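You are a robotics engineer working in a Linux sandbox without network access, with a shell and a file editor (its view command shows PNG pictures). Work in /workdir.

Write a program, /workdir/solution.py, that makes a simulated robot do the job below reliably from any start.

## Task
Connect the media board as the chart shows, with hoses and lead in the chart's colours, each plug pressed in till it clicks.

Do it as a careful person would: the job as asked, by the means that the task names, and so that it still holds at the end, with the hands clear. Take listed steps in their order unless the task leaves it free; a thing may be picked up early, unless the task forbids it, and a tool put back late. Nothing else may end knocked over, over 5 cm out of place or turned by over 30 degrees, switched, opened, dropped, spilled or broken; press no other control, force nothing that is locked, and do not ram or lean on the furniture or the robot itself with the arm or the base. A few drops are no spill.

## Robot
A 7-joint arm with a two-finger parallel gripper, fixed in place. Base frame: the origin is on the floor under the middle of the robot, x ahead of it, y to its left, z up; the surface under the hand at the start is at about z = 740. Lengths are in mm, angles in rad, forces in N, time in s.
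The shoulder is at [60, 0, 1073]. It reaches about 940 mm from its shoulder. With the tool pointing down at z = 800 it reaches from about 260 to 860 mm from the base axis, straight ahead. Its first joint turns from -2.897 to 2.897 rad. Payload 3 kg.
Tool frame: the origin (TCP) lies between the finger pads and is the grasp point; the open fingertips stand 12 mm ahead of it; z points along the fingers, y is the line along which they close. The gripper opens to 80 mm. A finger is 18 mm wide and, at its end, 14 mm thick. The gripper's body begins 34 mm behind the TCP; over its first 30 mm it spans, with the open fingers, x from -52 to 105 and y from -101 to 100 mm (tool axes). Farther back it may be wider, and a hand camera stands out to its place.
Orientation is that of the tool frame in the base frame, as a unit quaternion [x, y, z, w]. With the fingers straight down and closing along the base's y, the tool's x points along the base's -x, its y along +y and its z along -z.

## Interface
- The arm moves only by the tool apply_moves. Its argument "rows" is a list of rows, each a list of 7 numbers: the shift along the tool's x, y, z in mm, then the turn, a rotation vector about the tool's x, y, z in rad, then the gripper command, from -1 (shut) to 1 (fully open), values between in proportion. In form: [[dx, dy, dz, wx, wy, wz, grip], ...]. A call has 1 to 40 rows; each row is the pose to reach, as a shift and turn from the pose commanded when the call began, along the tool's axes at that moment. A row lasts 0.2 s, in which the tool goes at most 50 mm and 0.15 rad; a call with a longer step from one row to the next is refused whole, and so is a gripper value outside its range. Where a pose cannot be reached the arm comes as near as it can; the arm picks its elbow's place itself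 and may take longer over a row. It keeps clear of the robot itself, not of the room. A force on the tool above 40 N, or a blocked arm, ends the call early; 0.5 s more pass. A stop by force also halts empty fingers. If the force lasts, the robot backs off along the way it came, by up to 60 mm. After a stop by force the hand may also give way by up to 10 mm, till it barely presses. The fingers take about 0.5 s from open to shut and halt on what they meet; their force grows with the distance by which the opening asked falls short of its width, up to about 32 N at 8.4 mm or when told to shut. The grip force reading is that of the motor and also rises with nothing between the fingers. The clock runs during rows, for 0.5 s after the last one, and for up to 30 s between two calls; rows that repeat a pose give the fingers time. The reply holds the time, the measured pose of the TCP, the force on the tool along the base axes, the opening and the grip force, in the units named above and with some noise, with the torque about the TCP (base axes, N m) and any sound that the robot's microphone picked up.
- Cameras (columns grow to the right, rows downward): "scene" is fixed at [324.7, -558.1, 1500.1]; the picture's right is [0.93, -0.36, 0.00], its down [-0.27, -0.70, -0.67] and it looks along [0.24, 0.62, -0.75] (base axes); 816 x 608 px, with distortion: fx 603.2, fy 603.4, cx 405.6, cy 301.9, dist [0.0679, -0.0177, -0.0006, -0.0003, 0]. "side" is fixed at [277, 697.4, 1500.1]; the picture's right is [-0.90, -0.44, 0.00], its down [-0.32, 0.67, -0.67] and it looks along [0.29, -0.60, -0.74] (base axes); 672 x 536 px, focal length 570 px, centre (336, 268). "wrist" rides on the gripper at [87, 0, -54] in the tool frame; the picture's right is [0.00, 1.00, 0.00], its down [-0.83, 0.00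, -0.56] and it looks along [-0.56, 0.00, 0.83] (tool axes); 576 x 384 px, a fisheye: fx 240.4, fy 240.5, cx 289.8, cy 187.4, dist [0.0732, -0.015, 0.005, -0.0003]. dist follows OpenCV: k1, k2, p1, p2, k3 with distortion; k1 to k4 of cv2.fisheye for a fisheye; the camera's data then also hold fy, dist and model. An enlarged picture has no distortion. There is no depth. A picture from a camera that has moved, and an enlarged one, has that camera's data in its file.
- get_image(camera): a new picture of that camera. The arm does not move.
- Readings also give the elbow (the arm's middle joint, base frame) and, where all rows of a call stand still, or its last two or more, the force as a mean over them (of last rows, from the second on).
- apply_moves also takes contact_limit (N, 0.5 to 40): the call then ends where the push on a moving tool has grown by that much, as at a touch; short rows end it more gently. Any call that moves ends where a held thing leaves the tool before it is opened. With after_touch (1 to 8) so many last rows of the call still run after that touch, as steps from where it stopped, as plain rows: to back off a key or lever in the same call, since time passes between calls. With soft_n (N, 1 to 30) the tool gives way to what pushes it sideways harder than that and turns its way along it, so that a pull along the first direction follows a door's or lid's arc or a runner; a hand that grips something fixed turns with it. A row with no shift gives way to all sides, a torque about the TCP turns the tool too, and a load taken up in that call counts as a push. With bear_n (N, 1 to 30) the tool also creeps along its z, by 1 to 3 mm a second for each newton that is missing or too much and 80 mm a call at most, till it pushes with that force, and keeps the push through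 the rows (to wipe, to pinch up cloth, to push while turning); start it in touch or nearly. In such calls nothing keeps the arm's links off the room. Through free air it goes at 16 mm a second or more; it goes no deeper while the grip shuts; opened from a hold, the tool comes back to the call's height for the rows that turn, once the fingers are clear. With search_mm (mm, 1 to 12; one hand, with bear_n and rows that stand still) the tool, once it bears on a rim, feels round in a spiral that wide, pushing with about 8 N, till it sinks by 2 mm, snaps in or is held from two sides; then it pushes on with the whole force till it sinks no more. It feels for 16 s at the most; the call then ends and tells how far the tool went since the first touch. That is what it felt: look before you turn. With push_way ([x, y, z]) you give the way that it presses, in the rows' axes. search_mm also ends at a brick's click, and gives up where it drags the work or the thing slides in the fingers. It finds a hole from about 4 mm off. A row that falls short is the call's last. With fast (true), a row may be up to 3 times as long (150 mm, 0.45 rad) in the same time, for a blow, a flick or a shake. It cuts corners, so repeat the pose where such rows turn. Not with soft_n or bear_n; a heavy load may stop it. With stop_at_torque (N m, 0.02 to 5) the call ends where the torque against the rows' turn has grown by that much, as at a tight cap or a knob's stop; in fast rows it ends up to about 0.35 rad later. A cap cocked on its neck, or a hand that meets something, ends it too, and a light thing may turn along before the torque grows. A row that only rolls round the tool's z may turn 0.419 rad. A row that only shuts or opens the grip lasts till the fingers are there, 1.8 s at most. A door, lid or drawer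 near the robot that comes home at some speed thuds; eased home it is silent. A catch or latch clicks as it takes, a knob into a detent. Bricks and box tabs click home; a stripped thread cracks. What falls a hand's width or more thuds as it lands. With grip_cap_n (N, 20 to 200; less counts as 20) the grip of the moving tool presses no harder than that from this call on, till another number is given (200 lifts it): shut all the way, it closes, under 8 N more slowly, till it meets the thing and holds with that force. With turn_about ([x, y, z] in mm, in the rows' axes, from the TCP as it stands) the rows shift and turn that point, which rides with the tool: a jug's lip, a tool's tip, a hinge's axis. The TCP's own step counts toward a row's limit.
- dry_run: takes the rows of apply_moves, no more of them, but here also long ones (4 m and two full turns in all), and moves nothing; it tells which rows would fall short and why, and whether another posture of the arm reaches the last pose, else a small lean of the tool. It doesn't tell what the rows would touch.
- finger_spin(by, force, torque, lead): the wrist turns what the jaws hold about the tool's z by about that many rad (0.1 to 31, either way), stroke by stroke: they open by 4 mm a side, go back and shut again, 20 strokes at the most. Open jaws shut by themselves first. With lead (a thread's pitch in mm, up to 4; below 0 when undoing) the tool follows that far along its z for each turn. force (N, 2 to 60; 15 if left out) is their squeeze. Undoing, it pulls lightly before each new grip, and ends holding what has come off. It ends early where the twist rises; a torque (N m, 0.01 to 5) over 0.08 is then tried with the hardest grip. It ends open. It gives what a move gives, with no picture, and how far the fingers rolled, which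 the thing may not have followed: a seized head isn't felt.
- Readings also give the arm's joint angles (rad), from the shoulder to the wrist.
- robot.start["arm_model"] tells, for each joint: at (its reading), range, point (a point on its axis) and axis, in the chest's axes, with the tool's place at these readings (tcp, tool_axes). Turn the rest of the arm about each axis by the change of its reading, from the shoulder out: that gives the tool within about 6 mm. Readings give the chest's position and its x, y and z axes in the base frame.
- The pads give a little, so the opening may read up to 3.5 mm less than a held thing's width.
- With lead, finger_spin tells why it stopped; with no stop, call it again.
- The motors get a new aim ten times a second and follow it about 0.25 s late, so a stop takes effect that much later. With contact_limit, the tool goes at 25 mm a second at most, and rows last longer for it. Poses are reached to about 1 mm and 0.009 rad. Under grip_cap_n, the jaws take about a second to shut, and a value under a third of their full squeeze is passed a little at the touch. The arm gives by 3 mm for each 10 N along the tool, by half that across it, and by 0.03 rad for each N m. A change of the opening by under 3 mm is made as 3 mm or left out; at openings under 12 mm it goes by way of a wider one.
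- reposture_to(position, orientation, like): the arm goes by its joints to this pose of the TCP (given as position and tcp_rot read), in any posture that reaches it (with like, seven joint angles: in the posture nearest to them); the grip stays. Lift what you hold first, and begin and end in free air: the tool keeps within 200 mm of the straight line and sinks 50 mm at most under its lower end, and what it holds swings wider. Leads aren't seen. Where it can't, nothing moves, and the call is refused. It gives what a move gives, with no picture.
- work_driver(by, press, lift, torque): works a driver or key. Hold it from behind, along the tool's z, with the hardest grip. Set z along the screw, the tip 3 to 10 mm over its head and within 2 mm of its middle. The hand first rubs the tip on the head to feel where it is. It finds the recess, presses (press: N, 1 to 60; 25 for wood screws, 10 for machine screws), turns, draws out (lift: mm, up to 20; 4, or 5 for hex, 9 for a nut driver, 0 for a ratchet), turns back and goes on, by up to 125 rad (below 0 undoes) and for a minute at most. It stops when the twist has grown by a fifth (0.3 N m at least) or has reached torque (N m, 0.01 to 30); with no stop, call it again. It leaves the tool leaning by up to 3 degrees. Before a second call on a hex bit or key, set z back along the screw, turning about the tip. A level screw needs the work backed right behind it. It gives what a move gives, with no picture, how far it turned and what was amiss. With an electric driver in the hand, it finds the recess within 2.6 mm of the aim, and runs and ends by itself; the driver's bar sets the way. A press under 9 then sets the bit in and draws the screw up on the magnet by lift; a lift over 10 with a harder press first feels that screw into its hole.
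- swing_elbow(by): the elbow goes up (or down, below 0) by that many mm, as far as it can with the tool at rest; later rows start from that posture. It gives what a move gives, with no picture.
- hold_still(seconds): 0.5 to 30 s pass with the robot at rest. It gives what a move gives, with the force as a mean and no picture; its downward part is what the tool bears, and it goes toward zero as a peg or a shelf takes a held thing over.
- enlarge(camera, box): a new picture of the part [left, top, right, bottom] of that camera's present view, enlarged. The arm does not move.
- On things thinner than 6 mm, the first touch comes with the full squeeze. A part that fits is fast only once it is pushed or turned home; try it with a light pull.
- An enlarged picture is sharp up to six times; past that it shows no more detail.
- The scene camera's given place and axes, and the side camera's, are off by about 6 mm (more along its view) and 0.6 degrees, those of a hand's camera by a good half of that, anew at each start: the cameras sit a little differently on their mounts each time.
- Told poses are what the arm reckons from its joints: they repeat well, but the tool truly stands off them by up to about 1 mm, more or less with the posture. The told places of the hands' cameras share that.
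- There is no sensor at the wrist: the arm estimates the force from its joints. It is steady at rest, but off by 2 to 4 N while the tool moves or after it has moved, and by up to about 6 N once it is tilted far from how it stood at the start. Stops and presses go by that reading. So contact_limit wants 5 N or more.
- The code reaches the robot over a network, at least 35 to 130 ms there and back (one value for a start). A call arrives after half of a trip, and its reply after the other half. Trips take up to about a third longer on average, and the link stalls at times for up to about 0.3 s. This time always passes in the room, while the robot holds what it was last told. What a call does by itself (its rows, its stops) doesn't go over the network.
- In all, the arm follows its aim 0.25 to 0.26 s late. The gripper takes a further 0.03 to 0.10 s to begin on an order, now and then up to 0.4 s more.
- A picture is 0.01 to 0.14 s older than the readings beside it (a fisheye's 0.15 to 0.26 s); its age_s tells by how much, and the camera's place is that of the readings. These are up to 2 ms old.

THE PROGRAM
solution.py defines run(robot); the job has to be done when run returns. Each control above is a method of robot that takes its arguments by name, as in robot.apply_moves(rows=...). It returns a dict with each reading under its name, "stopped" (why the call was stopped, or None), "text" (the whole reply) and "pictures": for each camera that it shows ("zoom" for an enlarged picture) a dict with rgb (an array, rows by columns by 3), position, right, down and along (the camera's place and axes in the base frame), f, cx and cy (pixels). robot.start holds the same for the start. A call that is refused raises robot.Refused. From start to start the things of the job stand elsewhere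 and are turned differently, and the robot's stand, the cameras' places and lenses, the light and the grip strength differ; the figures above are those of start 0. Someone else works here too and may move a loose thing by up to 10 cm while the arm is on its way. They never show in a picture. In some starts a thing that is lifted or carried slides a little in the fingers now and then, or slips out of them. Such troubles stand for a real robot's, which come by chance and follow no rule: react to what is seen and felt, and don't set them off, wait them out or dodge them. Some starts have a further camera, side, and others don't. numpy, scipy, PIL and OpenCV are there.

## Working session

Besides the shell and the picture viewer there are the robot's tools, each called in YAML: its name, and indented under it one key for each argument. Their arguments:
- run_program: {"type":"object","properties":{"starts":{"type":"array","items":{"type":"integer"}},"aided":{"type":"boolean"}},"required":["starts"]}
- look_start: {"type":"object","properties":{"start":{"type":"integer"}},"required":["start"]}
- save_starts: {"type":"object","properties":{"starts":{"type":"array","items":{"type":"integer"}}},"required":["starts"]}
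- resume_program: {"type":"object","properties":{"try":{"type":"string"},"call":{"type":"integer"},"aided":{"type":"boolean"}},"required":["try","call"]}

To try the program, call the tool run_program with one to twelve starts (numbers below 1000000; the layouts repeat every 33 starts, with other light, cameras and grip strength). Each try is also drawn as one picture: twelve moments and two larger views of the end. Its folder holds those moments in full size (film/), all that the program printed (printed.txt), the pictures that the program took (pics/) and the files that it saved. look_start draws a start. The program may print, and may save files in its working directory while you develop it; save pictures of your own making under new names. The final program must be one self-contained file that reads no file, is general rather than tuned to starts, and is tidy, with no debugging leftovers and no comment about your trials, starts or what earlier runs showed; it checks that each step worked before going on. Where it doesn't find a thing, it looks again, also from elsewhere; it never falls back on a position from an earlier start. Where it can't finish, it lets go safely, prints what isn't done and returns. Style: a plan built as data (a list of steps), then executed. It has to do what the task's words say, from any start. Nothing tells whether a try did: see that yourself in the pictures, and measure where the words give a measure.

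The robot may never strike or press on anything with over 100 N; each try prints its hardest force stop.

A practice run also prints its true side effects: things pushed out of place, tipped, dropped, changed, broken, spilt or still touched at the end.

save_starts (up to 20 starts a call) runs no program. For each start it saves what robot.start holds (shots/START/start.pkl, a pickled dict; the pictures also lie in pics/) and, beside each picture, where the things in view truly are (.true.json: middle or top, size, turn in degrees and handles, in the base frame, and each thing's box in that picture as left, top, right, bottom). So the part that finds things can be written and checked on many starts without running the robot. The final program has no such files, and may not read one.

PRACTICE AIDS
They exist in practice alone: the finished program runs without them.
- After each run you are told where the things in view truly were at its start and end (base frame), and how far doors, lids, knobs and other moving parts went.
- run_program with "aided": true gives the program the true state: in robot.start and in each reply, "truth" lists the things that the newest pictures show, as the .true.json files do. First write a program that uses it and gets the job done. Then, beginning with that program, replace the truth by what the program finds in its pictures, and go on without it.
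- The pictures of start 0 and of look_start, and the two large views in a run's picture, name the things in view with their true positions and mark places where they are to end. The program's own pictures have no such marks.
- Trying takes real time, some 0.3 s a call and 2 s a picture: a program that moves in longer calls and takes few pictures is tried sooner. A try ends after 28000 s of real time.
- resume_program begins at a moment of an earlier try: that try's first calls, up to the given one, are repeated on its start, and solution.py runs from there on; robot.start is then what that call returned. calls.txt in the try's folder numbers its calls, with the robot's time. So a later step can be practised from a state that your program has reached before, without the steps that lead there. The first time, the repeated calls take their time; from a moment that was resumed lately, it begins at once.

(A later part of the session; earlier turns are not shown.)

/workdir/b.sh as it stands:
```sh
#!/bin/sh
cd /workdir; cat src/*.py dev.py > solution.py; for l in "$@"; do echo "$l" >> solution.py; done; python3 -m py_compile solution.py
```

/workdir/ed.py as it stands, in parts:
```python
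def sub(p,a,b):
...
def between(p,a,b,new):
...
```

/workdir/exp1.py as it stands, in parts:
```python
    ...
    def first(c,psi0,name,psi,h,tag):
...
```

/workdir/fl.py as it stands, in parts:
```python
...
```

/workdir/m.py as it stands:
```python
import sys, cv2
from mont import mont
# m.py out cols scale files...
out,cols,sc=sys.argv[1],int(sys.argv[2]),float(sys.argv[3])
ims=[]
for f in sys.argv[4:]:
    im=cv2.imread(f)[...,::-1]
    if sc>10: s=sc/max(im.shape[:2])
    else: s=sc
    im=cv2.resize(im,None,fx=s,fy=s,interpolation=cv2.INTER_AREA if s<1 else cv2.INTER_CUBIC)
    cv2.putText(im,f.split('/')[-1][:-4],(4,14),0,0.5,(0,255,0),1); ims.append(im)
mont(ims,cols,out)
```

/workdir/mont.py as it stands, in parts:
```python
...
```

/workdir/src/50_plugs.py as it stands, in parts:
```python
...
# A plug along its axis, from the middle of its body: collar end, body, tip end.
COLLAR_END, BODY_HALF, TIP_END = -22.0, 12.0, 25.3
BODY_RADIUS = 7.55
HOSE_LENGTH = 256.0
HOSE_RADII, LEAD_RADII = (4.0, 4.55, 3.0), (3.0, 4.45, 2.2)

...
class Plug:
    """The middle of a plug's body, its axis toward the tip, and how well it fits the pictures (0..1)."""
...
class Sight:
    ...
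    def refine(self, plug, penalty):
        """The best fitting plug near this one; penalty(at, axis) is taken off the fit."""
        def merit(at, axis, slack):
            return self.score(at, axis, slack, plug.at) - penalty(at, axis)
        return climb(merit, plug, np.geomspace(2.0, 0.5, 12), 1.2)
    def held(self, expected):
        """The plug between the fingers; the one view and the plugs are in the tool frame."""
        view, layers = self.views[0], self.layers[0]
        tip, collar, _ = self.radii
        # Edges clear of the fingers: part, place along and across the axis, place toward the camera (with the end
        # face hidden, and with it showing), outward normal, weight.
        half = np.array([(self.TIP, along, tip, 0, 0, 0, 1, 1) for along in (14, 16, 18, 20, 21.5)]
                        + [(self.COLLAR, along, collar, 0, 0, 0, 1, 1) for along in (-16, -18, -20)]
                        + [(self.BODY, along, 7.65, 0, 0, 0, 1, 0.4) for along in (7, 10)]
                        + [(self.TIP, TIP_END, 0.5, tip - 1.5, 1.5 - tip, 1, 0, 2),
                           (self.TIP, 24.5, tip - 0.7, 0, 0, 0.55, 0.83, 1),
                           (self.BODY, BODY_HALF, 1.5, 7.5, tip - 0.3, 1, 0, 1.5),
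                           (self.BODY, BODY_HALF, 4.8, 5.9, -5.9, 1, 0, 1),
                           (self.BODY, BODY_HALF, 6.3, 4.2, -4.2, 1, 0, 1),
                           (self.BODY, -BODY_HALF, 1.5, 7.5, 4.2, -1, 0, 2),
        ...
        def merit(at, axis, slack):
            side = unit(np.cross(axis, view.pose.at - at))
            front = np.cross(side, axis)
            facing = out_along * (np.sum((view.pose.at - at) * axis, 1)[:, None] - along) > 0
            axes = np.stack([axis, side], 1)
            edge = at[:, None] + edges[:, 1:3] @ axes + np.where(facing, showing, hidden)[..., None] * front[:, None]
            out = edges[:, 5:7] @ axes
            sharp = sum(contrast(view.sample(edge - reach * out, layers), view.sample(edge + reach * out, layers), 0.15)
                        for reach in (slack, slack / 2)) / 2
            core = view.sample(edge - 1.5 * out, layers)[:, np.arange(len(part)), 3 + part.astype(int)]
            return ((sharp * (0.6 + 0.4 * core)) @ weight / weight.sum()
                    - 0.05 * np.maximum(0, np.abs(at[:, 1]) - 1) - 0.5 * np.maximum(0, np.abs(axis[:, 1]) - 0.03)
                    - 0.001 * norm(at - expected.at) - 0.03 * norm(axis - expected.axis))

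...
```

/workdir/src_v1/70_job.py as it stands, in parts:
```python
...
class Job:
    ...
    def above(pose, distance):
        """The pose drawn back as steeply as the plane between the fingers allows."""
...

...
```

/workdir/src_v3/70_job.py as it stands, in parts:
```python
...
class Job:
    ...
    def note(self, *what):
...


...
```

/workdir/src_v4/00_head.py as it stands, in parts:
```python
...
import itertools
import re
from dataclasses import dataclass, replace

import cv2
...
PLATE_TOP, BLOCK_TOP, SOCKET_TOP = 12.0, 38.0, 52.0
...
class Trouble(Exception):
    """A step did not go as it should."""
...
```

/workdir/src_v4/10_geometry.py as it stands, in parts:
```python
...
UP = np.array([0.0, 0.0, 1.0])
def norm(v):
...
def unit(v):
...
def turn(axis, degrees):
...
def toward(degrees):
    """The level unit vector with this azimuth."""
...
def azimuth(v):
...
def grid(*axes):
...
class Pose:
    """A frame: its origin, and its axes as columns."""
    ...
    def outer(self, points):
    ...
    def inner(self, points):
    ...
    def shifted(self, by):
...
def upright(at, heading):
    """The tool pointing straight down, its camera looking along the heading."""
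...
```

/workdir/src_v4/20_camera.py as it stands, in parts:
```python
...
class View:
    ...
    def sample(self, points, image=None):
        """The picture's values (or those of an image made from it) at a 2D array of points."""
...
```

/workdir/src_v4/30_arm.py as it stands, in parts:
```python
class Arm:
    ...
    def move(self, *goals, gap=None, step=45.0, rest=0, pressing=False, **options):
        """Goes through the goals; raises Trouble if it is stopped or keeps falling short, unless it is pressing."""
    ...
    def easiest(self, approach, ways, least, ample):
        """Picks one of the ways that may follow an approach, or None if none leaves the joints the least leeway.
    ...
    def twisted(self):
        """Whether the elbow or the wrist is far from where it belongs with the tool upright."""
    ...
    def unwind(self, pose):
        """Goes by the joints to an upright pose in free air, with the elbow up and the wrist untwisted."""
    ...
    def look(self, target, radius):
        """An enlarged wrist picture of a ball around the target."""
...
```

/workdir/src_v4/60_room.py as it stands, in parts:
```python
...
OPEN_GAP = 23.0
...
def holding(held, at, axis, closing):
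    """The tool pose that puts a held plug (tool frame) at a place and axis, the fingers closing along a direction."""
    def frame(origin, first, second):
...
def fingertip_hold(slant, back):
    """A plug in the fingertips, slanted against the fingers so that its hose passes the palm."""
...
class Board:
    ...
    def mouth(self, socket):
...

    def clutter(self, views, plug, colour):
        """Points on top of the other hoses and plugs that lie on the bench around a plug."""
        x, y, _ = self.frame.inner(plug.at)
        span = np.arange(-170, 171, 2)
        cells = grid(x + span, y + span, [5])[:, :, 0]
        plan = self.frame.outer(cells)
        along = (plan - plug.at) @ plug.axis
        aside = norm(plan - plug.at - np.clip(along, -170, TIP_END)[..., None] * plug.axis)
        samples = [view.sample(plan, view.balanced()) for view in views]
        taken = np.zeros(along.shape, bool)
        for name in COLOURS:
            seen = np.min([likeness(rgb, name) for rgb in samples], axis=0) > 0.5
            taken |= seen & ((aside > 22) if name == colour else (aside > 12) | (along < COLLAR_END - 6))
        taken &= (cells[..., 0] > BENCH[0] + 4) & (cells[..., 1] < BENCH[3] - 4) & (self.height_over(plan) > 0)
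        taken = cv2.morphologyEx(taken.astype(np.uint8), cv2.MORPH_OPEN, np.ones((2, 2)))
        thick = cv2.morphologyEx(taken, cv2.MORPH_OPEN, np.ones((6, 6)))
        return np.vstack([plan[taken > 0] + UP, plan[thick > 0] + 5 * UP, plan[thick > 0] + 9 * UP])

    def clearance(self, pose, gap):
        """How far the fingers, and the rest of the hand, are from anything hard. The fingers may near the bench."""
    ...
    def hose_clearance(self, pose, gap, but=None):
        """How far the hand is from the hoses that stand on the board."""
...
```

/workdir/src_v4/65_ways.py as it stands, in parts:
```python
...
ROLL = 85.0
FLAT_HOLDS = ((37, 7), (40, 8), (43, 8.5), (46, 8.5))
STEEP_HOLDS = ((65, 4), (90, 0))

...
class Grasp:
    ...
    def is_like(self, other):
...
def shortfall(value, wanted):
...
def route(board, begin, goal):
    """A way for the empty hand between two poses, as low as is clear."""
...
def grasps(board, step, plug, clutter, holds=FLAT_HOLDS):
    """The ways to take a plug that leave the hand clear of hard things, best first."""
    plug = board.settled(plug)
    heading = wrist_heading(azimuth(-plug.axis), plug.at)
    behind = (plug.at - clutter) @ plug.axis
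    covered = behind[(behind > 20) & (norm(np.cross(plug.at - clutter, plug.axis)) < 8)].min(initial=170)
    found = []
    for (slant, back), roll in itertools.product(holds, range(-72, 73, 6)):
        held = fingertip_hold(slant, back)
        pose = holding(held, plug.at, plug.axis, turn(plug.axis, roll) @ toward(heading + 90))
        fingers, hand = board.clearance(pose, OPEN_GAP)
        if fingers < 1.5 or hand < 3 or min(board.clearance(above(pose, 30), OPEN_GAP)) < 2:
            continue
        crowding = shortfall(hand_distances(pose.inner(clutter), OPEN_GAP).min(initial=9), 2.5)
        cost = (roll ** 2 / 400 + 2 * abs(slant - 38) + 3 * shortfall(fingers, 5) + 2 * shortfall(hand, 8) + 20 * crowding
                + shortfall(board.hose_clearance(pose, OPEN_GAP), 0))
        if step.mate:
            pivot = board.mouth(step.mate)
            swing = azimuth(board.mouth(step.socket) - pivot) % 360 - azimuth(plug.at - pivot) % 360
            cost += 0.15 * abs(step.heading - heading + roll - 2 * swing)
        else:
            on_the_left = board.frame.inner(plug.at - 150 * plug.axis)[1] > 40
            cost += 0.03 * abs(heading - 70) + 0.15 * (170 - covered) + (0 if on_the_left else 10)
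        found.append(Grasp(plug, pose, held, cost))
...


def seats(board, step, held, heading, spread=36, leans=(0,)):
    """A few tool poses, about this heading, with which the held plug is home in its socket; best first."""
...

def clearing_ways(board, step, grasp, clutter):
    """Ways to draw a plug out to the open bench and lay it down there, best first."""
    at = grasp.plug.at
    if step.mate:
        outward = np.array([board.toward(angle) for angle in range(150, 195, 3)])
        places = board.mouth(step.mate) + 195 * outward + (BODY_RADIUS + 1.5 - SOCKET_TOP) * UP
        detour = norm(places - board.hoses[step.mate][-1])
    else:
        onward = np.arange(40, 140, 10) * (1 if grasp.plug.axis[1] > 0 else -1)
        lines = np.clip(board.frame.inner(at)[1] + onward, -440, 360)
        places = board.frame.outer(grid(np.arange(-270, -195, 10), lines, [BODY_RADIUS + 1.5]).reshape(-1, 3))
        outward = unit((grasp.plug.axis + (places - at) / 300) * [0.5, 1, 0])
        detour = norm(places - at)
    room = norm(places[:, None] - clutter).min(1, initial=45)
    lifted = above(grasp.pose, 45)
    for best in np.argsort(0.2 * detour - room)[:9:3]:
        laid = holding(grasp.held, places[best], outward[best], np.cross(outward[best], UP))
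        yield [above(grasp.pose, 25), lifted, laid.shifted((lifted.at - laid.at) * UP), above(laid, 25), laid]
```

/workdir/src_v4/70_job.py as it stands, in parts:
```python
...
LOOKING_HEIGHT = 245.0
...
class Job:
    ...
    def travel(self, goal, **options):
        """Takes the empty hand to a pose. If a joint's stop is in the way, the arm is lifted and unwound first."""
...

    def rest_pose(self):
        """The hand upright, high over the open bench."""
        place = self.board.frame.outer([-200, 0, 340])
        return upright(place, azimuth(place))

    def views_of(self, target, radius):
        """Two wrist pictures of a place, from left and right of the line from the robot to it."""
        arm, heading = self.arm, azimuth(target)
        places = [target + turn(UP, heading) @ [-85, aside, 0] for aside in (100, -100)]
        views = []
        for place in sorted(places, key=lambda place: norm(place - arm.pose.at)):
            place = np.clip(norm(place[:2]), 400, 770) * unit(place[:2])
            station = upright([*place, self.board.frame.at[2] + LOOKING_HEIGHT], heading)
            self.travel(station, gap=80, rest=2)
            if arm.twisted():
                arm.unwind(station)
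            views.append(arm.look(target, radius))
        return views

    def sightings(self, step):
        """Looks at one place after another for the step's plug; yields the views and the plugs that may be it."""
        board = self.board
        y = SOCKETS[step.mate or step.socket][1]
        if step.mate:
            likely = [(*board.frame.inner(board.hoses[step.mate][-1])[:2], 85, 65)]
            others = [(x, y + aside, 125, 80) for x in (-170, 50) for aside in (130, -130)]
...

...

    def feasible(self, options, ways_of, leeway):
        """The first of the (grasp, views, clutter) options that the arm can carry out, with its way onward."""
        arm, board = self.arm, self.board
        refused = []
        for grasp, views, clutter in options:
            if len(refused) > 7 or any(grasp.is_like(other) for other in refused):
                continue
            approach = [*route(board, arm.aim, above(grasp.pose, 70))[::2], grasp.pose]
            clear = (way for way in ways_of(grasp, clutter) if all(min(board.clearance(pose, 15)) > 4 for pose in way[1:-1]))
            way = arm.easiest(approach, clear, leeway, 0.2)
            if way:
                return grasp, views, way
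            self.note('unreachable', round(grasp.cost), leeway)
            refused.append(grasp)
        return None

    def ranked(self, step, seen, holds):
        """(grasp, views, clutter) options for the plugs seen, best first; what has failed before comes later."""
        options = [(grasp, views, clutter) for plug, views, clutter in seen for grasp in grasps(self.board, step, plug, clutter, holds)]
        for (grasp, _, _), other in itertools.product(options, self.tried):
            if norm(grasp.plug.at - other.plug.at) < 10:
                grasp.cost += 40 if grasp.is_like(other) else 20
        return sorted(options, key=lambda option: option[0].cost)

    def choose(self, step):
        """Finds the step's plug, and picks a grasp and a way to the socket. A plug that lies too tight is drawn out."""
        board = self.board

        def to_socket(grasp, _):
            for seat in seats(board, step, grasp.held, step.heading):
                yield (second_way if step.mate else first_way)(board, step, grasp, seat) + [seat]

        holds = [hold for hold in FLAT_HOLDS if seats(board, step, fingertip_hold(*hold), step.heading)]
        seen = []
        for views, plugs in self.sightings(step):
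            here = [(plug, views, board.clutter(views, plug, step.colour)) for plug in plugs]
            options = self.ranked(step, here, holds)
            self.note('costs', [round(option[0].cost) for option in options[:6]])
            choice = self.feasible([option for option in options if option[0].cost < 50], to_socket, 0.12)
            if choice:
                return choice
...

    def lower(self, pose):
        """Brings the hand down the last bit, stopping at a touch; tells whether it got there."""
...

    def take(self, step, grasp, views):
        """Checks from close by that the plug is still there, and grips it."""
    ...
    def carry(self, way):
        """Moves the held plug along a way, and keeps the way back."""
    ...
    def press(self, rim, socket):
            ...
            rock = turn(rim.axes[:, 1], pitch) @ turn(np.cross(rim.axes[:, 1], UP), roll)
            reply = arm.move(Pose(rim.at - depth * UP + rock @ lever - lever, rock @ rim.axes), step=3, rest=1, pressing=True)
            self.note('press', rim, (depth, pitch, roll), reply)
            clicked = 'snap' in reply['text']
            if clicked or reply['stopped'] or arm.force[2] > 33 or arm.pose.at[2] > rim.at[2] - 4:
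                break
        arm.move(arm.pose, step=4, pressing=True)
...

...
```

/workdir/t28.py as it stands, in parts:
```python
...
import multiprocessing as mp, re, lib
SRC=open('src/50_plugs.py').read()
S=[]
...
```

```bash
cd /workdir && python3 - <<'E'
from ed import *
p='src/50_plugs.py'
sub(p,"-22.0, 12.0, 25.3","-22.0, 11.82, 24.92")
sub(p,"(4.0, 4.55, 3.0), (3.0, 4.45, 2.2)","(3.94, 4.48, 3.0), (2.97, 4.4, 2.2)")
between(p,"        half = np.array([(self.TIP, along, tip, 0, 0, 0, 1, 1)","        def merit(at, axis, slack):\n            side",'''        half = np.array([(self.TIP, along, tip, 0, 0, 0, 1, 1) for along in (14, 16, 18, 20, 21)]
                        + [(self.COLLAR, along, collar, 0, 0, 0, 1, 1) for along in (-16, -18, -20)]
                        + [(self.BODY, along, BODY_RADIUS, 0, 0, 0, 1, 0.8) for along in (7, 10)]
                        + [(self.TIP, TIP_END, 0.5, tip - 1.5, 1.5 - tip, 1, 0, 2),
                           (self.TIP, TIP_END - 0.8, tip - 0.7, 0, 0, 0.55, 0.83, 1),
                           (self.BODY, BODY_HALF, 1.5, 7.4, tip - 0.3, 1, 0, 1.5),
                           (self.BODY, BODY_HALF, 4.7, 5.8, -5.8, 1, 0, 1),
                           (self.BODY, BODY_HALF, 6.2, 4.1, -4.1, 1, 0, 1),
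                           (self.BODY, -BODY_HALF, 1.5, 7.4, 4.1, -1, 0, 2),
                           (self.BODY, -BODY_HALF, 5.5, 5.0, -5.0, -1, 0, 1),
                           (self.COLLAR, COLLAR_END, collar - 0.8, 2.5, -2.5, -1, 0, 1)])
        edges = np.vstack([half, half * [1, 1, -1, 1, 1, 1, -1, 1]])
        part, along, _, hidden, showing, out_along, _, weight = edges.T

''')
sub(p,"view.sample(edge + reach * out, layers), 0.15)","view.sample(edge + reach * out, layers), 0.2)")
p='src/65_ways.py'
sub(p,"FLAT_HOLDS = ((37, 7), (40, 8), (43, 8.5), (46, 8.5))\nSTEEP_HOLDS = ((65, 4), (90, 0))","FLAT_HOLDS = ((37, 7), (40, 8), (43, 8.5), (46, 8.5), (51, 8), (57, 7))\nSTEEP_HOLDS = ((65, 4), (90, 0))")
between(p,"def clearing_ways(",None,'''def clearing_ways(board, step, grasp, clutter):
    """Ways to draw a plug out to the open bench and lay it down where a flat hold fits, best first."""
    at = grasp.plug.at
    if step.mate:
        outward = np.array([board.toward(angle) for angle in range(141, 210, 3)])
        places = board.mouth(step.mate) + 205 * outward + (BODY_RADIUS + 1.5 - SOCKET_TOP) * UP
        detour = norm(places - board.hoses[step.mate][-1])
    else:
        onward = np.arange(40, 140, 10) * (1 if grasp.plug.axis[1] > 0 else -1)
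        lines = np.clip(board.frame.inner(at)[1] + onward, -440, 360)
        places = board.frame.outer(grid(np.arange(-270, -195, 10), lines, [BODY_RADIUS + 1.5]).reshape(-1, 3))
        outward = unit((grasp.plug.axis + (places - at) / 300) * [0.5, 1, 0])
        detour = norm(places - at)
    room = norm(places[:, None] - clutter).min(1, initial=45)
    rated = []
    for n in np.argsort(0.2 * detour - room)[:24:3]:
        later = grasps(board, step, Plug(places[n], outward[n]), clutter, FLAT_HOLDS[1::2])
        if later:
            rated.append((later[0].cost + 0.2 * detour[n] - room[n], n))
    lifted = above(grasp.pose, 45)
    for _, n in sorted(rated)[:3]:
        laid = holding(grasp.held, places[n], outward[n], np.cross(outward[n], UP))
        yield [above(grasp.pose, 25), lifted, laid.shifted((lifted.at - laid.at) * UP), above(laid, 25), laid]
''')
p='src/70_job.py'
sub(p,'''            reply = arm.move(Pose(rim.at - depth * UP + rock @ lever - lever, rock @ rim.axes), step=3, rest=1, pressing=True)
''','''            aim = Pose(rim.at - depth * UP + rock @ lever - lever, rock @ rim.axes)
            reply = arm.move(aim, step=3, rest=1, pressing=True)
''')
sub(p,'''            if clicked or reply['stopped'] or arm.force[2] > 33 or arm.pose.at[2] > rim.at[2] - 4:
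''','''            sunk = rim.at[2] - arm.pose.at[2]
            jammed = sunk < 4 or (sunk < 8 and norm((arm.pose.at - aim.at)[:2]) > 2)
            if clicked or jammed or reply['stopped'] or arm.force[2] > 33:
''')
sub(p,'''            if arm.twisted():
                arm.unwind(station)
''','''            if arm.twisted():
                with suppress(self.robot.Refused):
                    arm.unwind(station)
''')
sub('src/00_head.py',"import re\n","import re\nfrom contextlib import suppress\n")
E
sed -i 's/for o in mp.Pool(2).imap(ev,.*/print(ev([]))/' t28.py; OMP_NUM_THREADS=1 python3 t28.py; ./b.sh UPTO=6 MAXTR=6 "RESUME=('028_start3',5,146)"
```

```text
[] mean -0.05 sd 0.80 within 0.68 max 2.3 pitch -0.42 sd 0.86
```

resume_program:
  try: "028_start3"
  call: 146

```text
start 3: the program ran to its end; ended at 363 s after 97 calls; force stops 1, the hardest at 40 N; side effects: none; picture: runs/029_start3/film.png
truly, at the start (base frame, mm): blue hose middle [420.0, -28.0, 744.0]; blue hose plug middle [420.0, 122.0, 747.0], turned 179.0 degrees; blue hose plug middle [420.0, -177.0, 747.0], turned 178.0 degrees; blue hose middle [600.0, 432.0, 745.0]; blue hose plug middle [618.0, 580.0, 747.0], turned 175.0 degrees; blue hose plug middle [582.0, 283.0, 747.0], turned -9.0 degrees; red hose middle [429.0, 365.0, 744.0]; red hose plug middle [427.0, 515.0, 747.0], turned -177.0 degrees; red hose plug middle [430.0, 216.0, 747.0], turned -178.0 degrees; red hose middle [502.0, -76.0, 750.0]; red hose plug middle [493.0, 74.0, 747.0], turned 3.0 degrees; red hose plug middle [501.0, -225.0, 748.0], turned 180.0 degrees; yellow hose middle [492.0, 305.0, 744.0]; yellow hose plug middle [490.0, 455.0, 747.0], turned -179.0 degrees; yellow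 hose plug middle [494.0, 156.0, 747.0], turned -179.0 degrees; yellow hose middle [516.0, -15.0, 744.0]
truly, at the end (base frame, mm): blue hose middle [420.0, -28.0, 744.0]; blue hose plug middle [420.0, 122.0, 747.0], turned 179.0 degrees; blue hose plug middle [420.0, -177.0, 747.0], turned 178.0 degrees; blue hose middle [749.0, 256.0, 878.0]; blue hose plug middle [748.0, 188.0, 803.0], turned 9.0 degrees; blue hose plug middle [748.0, 318.0, 803.0], turned -97.0 degrees; red hose middle [702.0, 243.0, 875.0]; red hose plug middle [695.0, 163.0, 803.0], turned 67.0 degrees; red hose plug middle [707.0, 318.0, 803.0], turned -139.0 degrees; red hose middle [503.0, -75.0, 750.0]; red hose plug middle [494.0, 74.0, 747.0], turned 4.0 degrees; red hose plug middle [501.0, -225.0, 747.0], turned 179.0 degrees; yellow hose middle [497.0, 306.0, 744.0]; yellow hose plug middle [490.0, 455.0, 747.0], turned -177.0 degrees; yellow hose plug middle [492.0, 157.0, 747.0], turned 173.0 degrees; yellow hose middle [517.0, -13.0, 744.0]
supply alarm: its plug had to be drawn clear first.
supply alarm: its plug had to be drawn clear first.
supply alarm: its plug had to be drawn clear first.
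All plugs have clicked and are home.
```

```bash
cd /workdir && python3 fl.py 029_start3 | cut -c1-220; python3 m.py /tmp/a.png 4 480 runs/029_start3/t0*.png runs/029_start3/s06.png
```

```text
== 029_start3
227.6 board [694.4 140.2 740.1] [-2. 2.7 -2.1]
237.3 plugs black [0, 1] 0.69 [-126.8 146. 8.4] -174 -5
       L0.73
242.0 near 0.66 129 6 90
246.1 down err [-0.1 0.3 0.4] [-1.1 1.5 -0.2] [] [ 0.4 0.7 0.1 2.1 -0.2 0.4 0.6]
249.8 TROUBLE supply alarm its plug had to be drawn clear first 14.0
261.5 plugs black [3, 4] 0.74 [-155.6 195.9 8.7] 152 0
       L0.88
266.6 near 0.63 76 -28 65
270.7 down err [-0.5 0.4 -0.8] [-0.5 1.1 2.1] [] [0.5 0.7 0.1 1.8 0.4 0.9 0.7]
274.8 TROUBLE supply alarm its plug had to be drawn clear first 14.0
   !! 279.6 apply_moves stopped in row 1: the force on the tool passed its limit at 40 N (the readings are from after the stop); the commanded pose is now the measured on
285.2 plugs black [6, 7] 0.66 [-155.1 15.3 5.9] -133 0
285.2 costs [194, 249]
       L0.94
289.9 near 0.67 244 44 65
294.0 down err [-0.1 1.4 4.7] [-3.2 3.3 9.2] ['stops so far: 1, the hardest at 40 N'] [ 0.4 0.6 0. 2.1 -0.5 0.9 0. ]
298.9 TROUBLE supply alarm its plug had to be drawn clear first 13.8
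310.6 plugs black [9, 10] 0.43 [-101.1 160.1 6.1] -41 -6
314.9 plugs black [11, 12] 0.74 [-161.1 202. 7.9] 152 2 | 0.51 [-48.8 89.5 76.2] -42 -69
314.9 costs [111]
       L-0.03 L-0.10 L0.35
319.5 near 0.68 111 -26 57
323.5 down err [ 0.5 -0.6 1. ] [-1.3 -0.7 5.2] ['stops so far: 1, the hardest at 40 N'] [0.3 0.8 0.2 1.8 0.5 0.9 0.5]
329.0 held v14 fit 0.59 tip along 0.8 n 1.9 y 0.7 pitch 0.8 gap 14.0 [ 1.5 1.2 -1.1 2.1 -0.2 -0.2 1.5]
       L0.35
329.0 seat -8 [0. 0.] [ 6.6 17.3] 31.0 [0. 0.]
       f(0 0)z-3.2 p(18 0 0)z-13.2!
339.2 DONE supply alarm wall 303 call 226
   !! 345.3 apply_moves None ['out of reach, approached as far as the arm can: row 4 (row 4: joint 6, 7 at its end (1 is at the shoulder); short by 13.0 mm and 0.087 rad)
345.3 NOTE untangle [ 0.8 0.5 -1.1 2.2 -2.1 -0.6 2.1]
   !! 346.2 apply_moves None ['out of reach, approached as far as the arm can: row 1 (row 1: joint 6, 7 at its end (1 is at the shoulder); short by 35.0 mm and 0.017 rad)
```

View /workdir/runs/029_start3/crops.png

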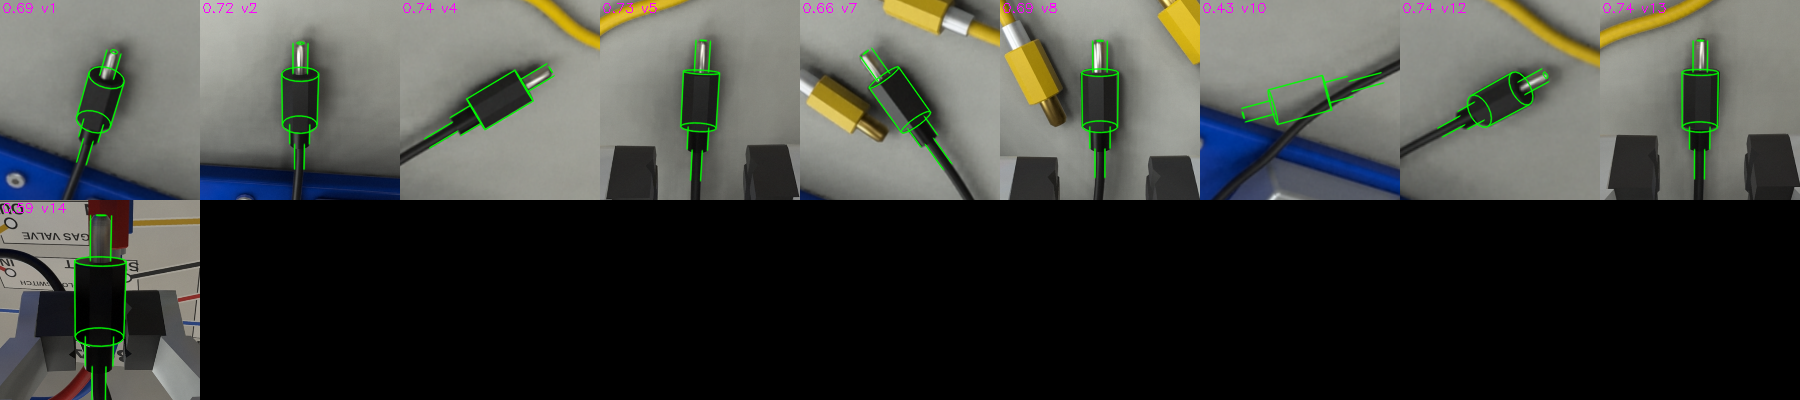

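```bash
cd /workdir && awk '$0 ~ /27[0-9]\.|28[0-1]\./' runs/029_start3/calls.txt | cut -c1-200 | head -20; grep '!!' runs/029_start3/log.txt | head -1 | cut -c1-700
```

```text
175 270.7 s apply_moves
176 271.7 s apply_moves
177 274.8 s apply_moves
178 275.0 s get_image
179 275.9 s apply_moves
180 277.4 s apply_moves
181 278.7 s apply_moves
182 279.6 s apply_moves
183 280.6 s apply_moves
   !! 279.6 apply_moves stopped in row 1: the force on the tool passed its limit at 40 N (the readings are from after the stop); the commanded pose is now the measured one ['stops so far: 1, the hardest at 40 N', 'stopped in row 1: the force on the tool passed its limit at 40 N (the readings are from after the stop); the commanded pose is now the measured one']
```

View /tmp/a.png

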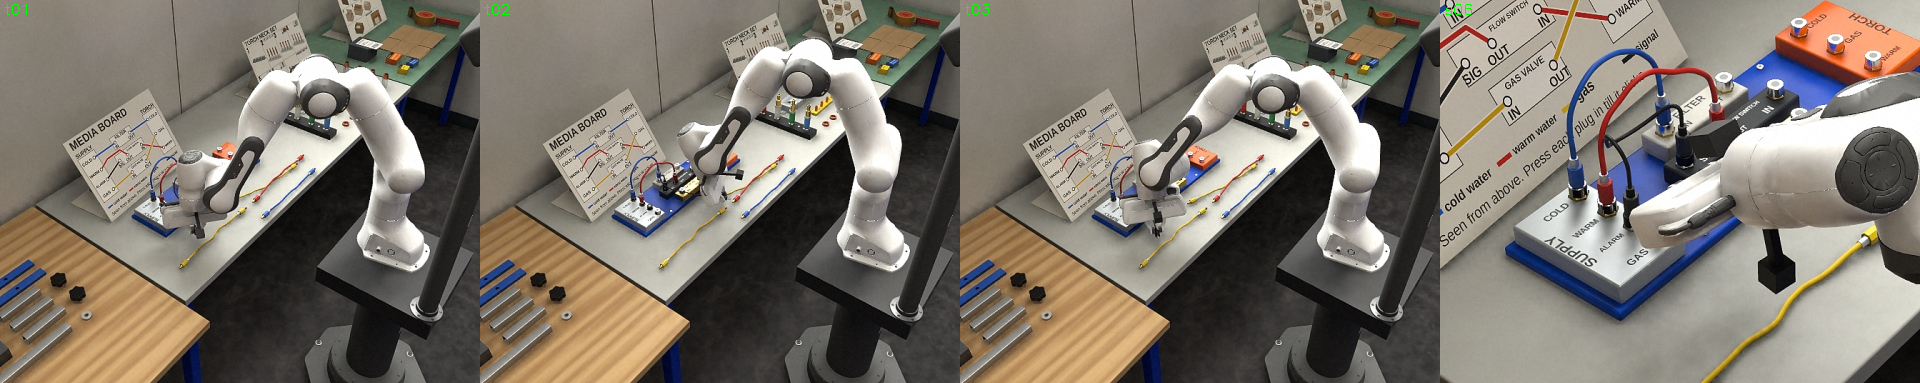

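```bash
cd /workdir && python3 - <<'E'
from ed import *
p='src/60_room.py'
sub(p,'''    def clutter(self, views, plug, colour):
        """Points on top of the other hoses and plugs that lie on the bench around a plug."""
        x, y, _ = self.frame.inner(plug.at)
''','''    def clutter(self, views, place, plug, colour):
        """Points on top of the hoses and plugs that lie around a place, except for one plug and its hose."""
        x, y, _ = self.frame.inner(place)
''')
p='src/65_ways.py'
sub(p,"+ shortfall(board.hose_clearance(pose, OPEN_GAP), 0))","+ shortfall(board.hose_clearance(pose, OPEN_GAP, step.mate), 0))")
between(p,"def clearing_ways(",None,'''def clear_places(board, step, plug):
    """How a plug might be laid on the open bench: at the end of its tether, or drawn on along its hose."""
    if step.mate:
        foot = board.mouth(step.mate) + (BODY_RADIUS + 1.5 - SOCKET_TOP) * UP
        return [Plug(foot + 225 * board.toward(angle), board.toward(angle)) for angle in range(144, 205, 6)]
    onward = np.arange(40, 150, 25) * (1 if plug.axis[1] > 0 else -1)
    lines = np.clip(board.frame.inner(plug.at)[1] + onward, -440, 360)
    places = board.frame.outer(grid(np.arange(-270, -185, 20), lines, [BODY_RADIUS + 1.5]).reshape(-1, 3))
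    return [Plug(place, unit((plug.axis + (place - plug.at) / 300) * [0.5, 1, 0])) for place in places]


def best_places(board, step, plug, places, clutter):
    """The few of these places from which the plug is easiest to take again."""
    def awkwardness(place):
        return 0.1 * norm(place.at - plug.at) - norm(place.at - clutter).min(initial=45)

    rated = [(grasp.cost + awkwardness(place), place) for place in sorted(places, key=awkwardness)[:8]
             for grasp in grasps(board, step, place, clutter, FLAT_HOLDS[1::2])[:1]]
    return [place for _, place in sorted(rated, key=lambda entry: entry[0])[:3]]


def clearing_way(grasp, place):
    """Draws a plug to a place and lays it down there."""
    lifted = above(grasp.pose, 45)
    laid = holding(grasp.held, place.at, place.axis, np.cross(place.axis, UP))
    return [above(grasp.pose, 25), lifted, laid.shifted((lifted.at - laid.at) * UP), above(laid, 25), laid]
''')
p='src/70_job.py'
between(p,"    def rest_pose(self):","    def sightings(",'''    def rest_pose(self):
        """The hand upright, high over the open bench."""
        place = self.board.frame.outer([-200, 0, 340])
        return upright(place, azimuth(place))

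    def stand(self, station):
        """Takes the empty hand to an upright pose in free air, and untwists the arm there if it can."""
        self.travel(station, gap=80, rest=2)
        if self.arm.twisted():
            with suppress(self.robot.Refused):
                self.arm.unwind(station)

    def views_of(self, target, radius):
        """Two wrist pictures of a place, from left and right of the line from the robot to it."""
        heading = azimuth(target)
        places = [target + turn(UP, heading) @ [-85, aside, 0] for aside in (100, -100)]
        views = []
        for place in sorted(places, key=lambda place: norm(place - self.arm.pose.at)):
            place = np.clip(norm(place[:2]), 400, 770) * unit(place[:2])
            self.stand(upright([*place, self.board.frame.at[2] + LOOKING_HEIGHT], heading))
            views.append(self.arm.look(target, radius))
        return views

''')
between(p,"    def feasible(","    def lower(",'''    def feasible(self, options, ways_of, leeway):
        """The first of the (grasp, views) options that the arm can carry out, with its way onward."""
        arm, board = self.arm, self.board
        refused = []
        for grasp, views in options:
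            if len(refused) > 7 or any(grasp.is_like(other) for other in refused):
                continue
            approach = [*route(board, arm.aim, above(grasp.pose, 70))[::2], grasp.pose]
            clear = (way for way in ways_of(grasp) if all(min(board.clearance(pose, 15)) > 4 for pose in way[1:-1]))
            way = arm.easiest(approach, clear, leeway, 0.2)
            if way:
                return grasp, views, way
            self.note('unreachable', round(grasp.cost), leeway)
            refused.append(grasp)
        return None

    def ranked(self, step, seen, holds, limit=np.inf):
        """(grasp, views) options for the plugs seen, best first; what has failed before comes later."""
        options = [(grasp, views) for plug, views, clutter in seen
                   for grasp in grasps(self.board, step, plug, clutter, holds)]
        for (grasp, _), other in itertools.product(options, self.tried):
            if norm(grasp.plug.at - other.plug.at) < 10:
                grasp.cost += 40 if grasp.is_like(other) else 20
        return sorted((option for option in options if option[0].cost < limit), key=lambda option: option[0].cost)

    def choose(self, step):
        """Finds the step's plug, and picks a grasp and a way to the socket."""
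        board = self.board

        def to_socket(grasp):
            for seat in seats(board, step, grasp.held, step.heading):
                yield (second_way if step.mate else first_way)(board, step, grasp, seat) + [seat]

        holds = [hold for hold in FLAT_HOLDS if seats(board, step, fingertip_hold(*hold), step.heading)]
        seen = []
        for views, plugs in self.sightings(step):
            here = [(plug, views, board.clutter(views, plug.at, plug, step.colour)) for plug in plugs]
            choice = self.feasible(self.ranked(step, here, holds, 50), to_socket, 0.12)
            if choice:
                return choice
            seen += here
        if not seen:
            raise Trouble('its plug was not found')
        options = self.ranked(step, seen, holds, 115)
        self.note('costs', [round(option[0].cost) for option in options[:6]])
        choice = self.feasible(options, to_socket, 0.03) or self.feasible(options, to_socket, -0.25)
        if not choice:
            self.draw_clear(step, seen)
            raise Trouble('its plug had to be drawn clear first')
        return choice

    def draw_clear(self, step, seen):
        """Takes a plug that lies too tight with a steep hold, and brings it over a better place."""
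        board = self.board
        candidates = filter(None, (self.ranked(step, [sighting], STEEP_HOLDS) for sighting in seen))
        for options in sorted(candidates, key=lambda options: options[0][0].cost):
            plug = options[0][0].plug
            places = clear_places(board, step, plug)
            middle = np.mean([place.at for place in places], axis=0)
            clutter = board.clutter(self.views_of(middle, 170), middle, plug, step.colour)
            places = best_places(board, step, plug, places, clutter)
            choice = self.feasible(options, lambda grasp: [clearing_way(grasp, place) for place in places], 0.02)
            if choice:
                grasp, views, way = choice
                self.take(step, grasp, views)
                self.carry(way[:-1])
                self.way_back = way[-2:]
                return
        raise Trouble('its plug lies where it cannot be taken')

''')
sub(p,'''        board = self.board
        for side in (-1, 1):
''','''        board = self.board
        self.stand(self.rest_pose())
        for side in (-1, 1):
''')
E
./b.sh UPTO=6 MAXTR=6 "RESUME=('028_start3',5,146)"
```

```text
(no output)
```

resume_program:
  try: "028_start3"
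  call: 146

```text
start 3: the program ran to its end; ended at 308 s after 60 calls; force stops 0; side effects: none; picture: runs/030_start3/film.png
truly, at the start (base frame, mm): blue hose middle [420.0, -28.0, 744.0]; blue hose plug middle [420.0, 122.0, 747.0], turned 179.0 degrees; blue hose plug middle [420.0, -177.0, 747.0], turned 178.0 degrees; blue hose middle [600.0, 432.0, 745.0]; blue hose plug middle [618.0, 580.0, 747.0], turned 175.0 degrees; blue hose plug middle [582.0, 283.0, 747.0], turned -9.0 degrees; red hose middle [429.0, 365.0, 744.0]; red hose plug middle [427.0, 515.0, 747.0], turned -177.0 degrees; red hose plug middle [430.0, 216.0, 747.0], turned -178.0 degrees; red hose middle [502.0, -76.0, 750.0]; red hose plug middle [493.0, 74.0, 747.0], turned 3.0 degrees; red hose plug middle [501.0, -225.0, 748.0], turned 180.0 degrees; yellow hose middle [492.0, 305.0, 744.0]; yellow hose plug middle [490.0, 455.0, 747.0], turned -179.0 degrees; yellow hose plug middle [494.0, 156.0, 747.0], turned -179.0 degrees; yellow hose middle [516.0, -15.0, 744.0]
truly, at the end (base frame, mm): blue hose middle [420.0, -28.0, 744.0]; blue hose plug middle [420.0, 122.0, 747.0], turned 179.0 degrees; blue hose plug middle [420.0, -177.0, 747.0], turned 178.0 degrees; blue hose middle [749.0, 256.0, 878.0]; blue hose plug middle [748.0, 188.0, 803.0], turned 9.0 degrees; blue hose plug middle [748.0, 318.0, 803.0], turned -97.0 degrees; red hose middle [702.0, 244.0, 875.0]; red hose plug middle [695.0, 163.0, 803.0], turned 67.0 degrees; red hose plug middle [707.0, 318.0, 803.0], turned -139.0 degrees; red hose middle [501.0, -75.0, 750.0]; red hose plug middle [493.0, 74.0, 747.0], turned 2.0 degrees; red hose plug middle [501.0, -225.0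, 747.0], turned -180.0 degrees; yellow hose middle [499.0, 306.0, 744.0]; yellow hose plug middle [490.0, 455.0, 747.0], turned -177.0 degrees; yellow hose plug middle [495.0, 157.0, 747.0], turned 172.0 degrees; yellow hose middle [515.0, -14.0, 744.0]
supply alarm: its plug had to be drawn clear first.
All plugs have clicked and are home.
```

```bash
cd /workdir && python3 fl.py 030_start3 | cut -c1-220
```

```text
== 030_start3
227.6 board [694.4 140.2 740.1] [-2. 2.7 -2.1]
237.2 plugs black [0, 1] 0.70 [-127.2 146. 8.3] -175 -8
       L0.62
246.1 near 0.63 114 5 90
250.3 down err [-0.2 0.3 -0.5] [-1.6 1.3 1. ] [] [0.4 0.6 0.1 2.1 0.1 0.4 0.3]
253.6 TROUBLE supply alarm its plug had to be drawn clear first 14.0
264.5 plugs black [5, 6] 0.72 [-191.8 121.8 10.8] -170 -17
       L0.38
267.9 near 0.72 40 13 43
271.9 down err [-0.6 -0.2 -0.3] [ 0.8 -0.6 2.3] [] [ 0.5 0.7 -0. 1.9 0.3 1.1 0. ]
277.0 held v8 fit 0.65 tip along -1.2 n -2.4 y -0.3 pitch -3.0 gap 14.2 [ 1.3 0.9 -0.8 1.9 -0.5 0.2 1.6]
       L0.34
277.0 seat -20 [-0. -0.] [ 4.8 22. ] 28.0 [0. 0.]
       f(0 0)z-3.9 p(18 0 0)z-13.2!
286.9 DONE supply alarm wall 61 call 190
```

```bash
cd /workdir && ./b.sh MAXTR=10
```

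```text
(no output)
```

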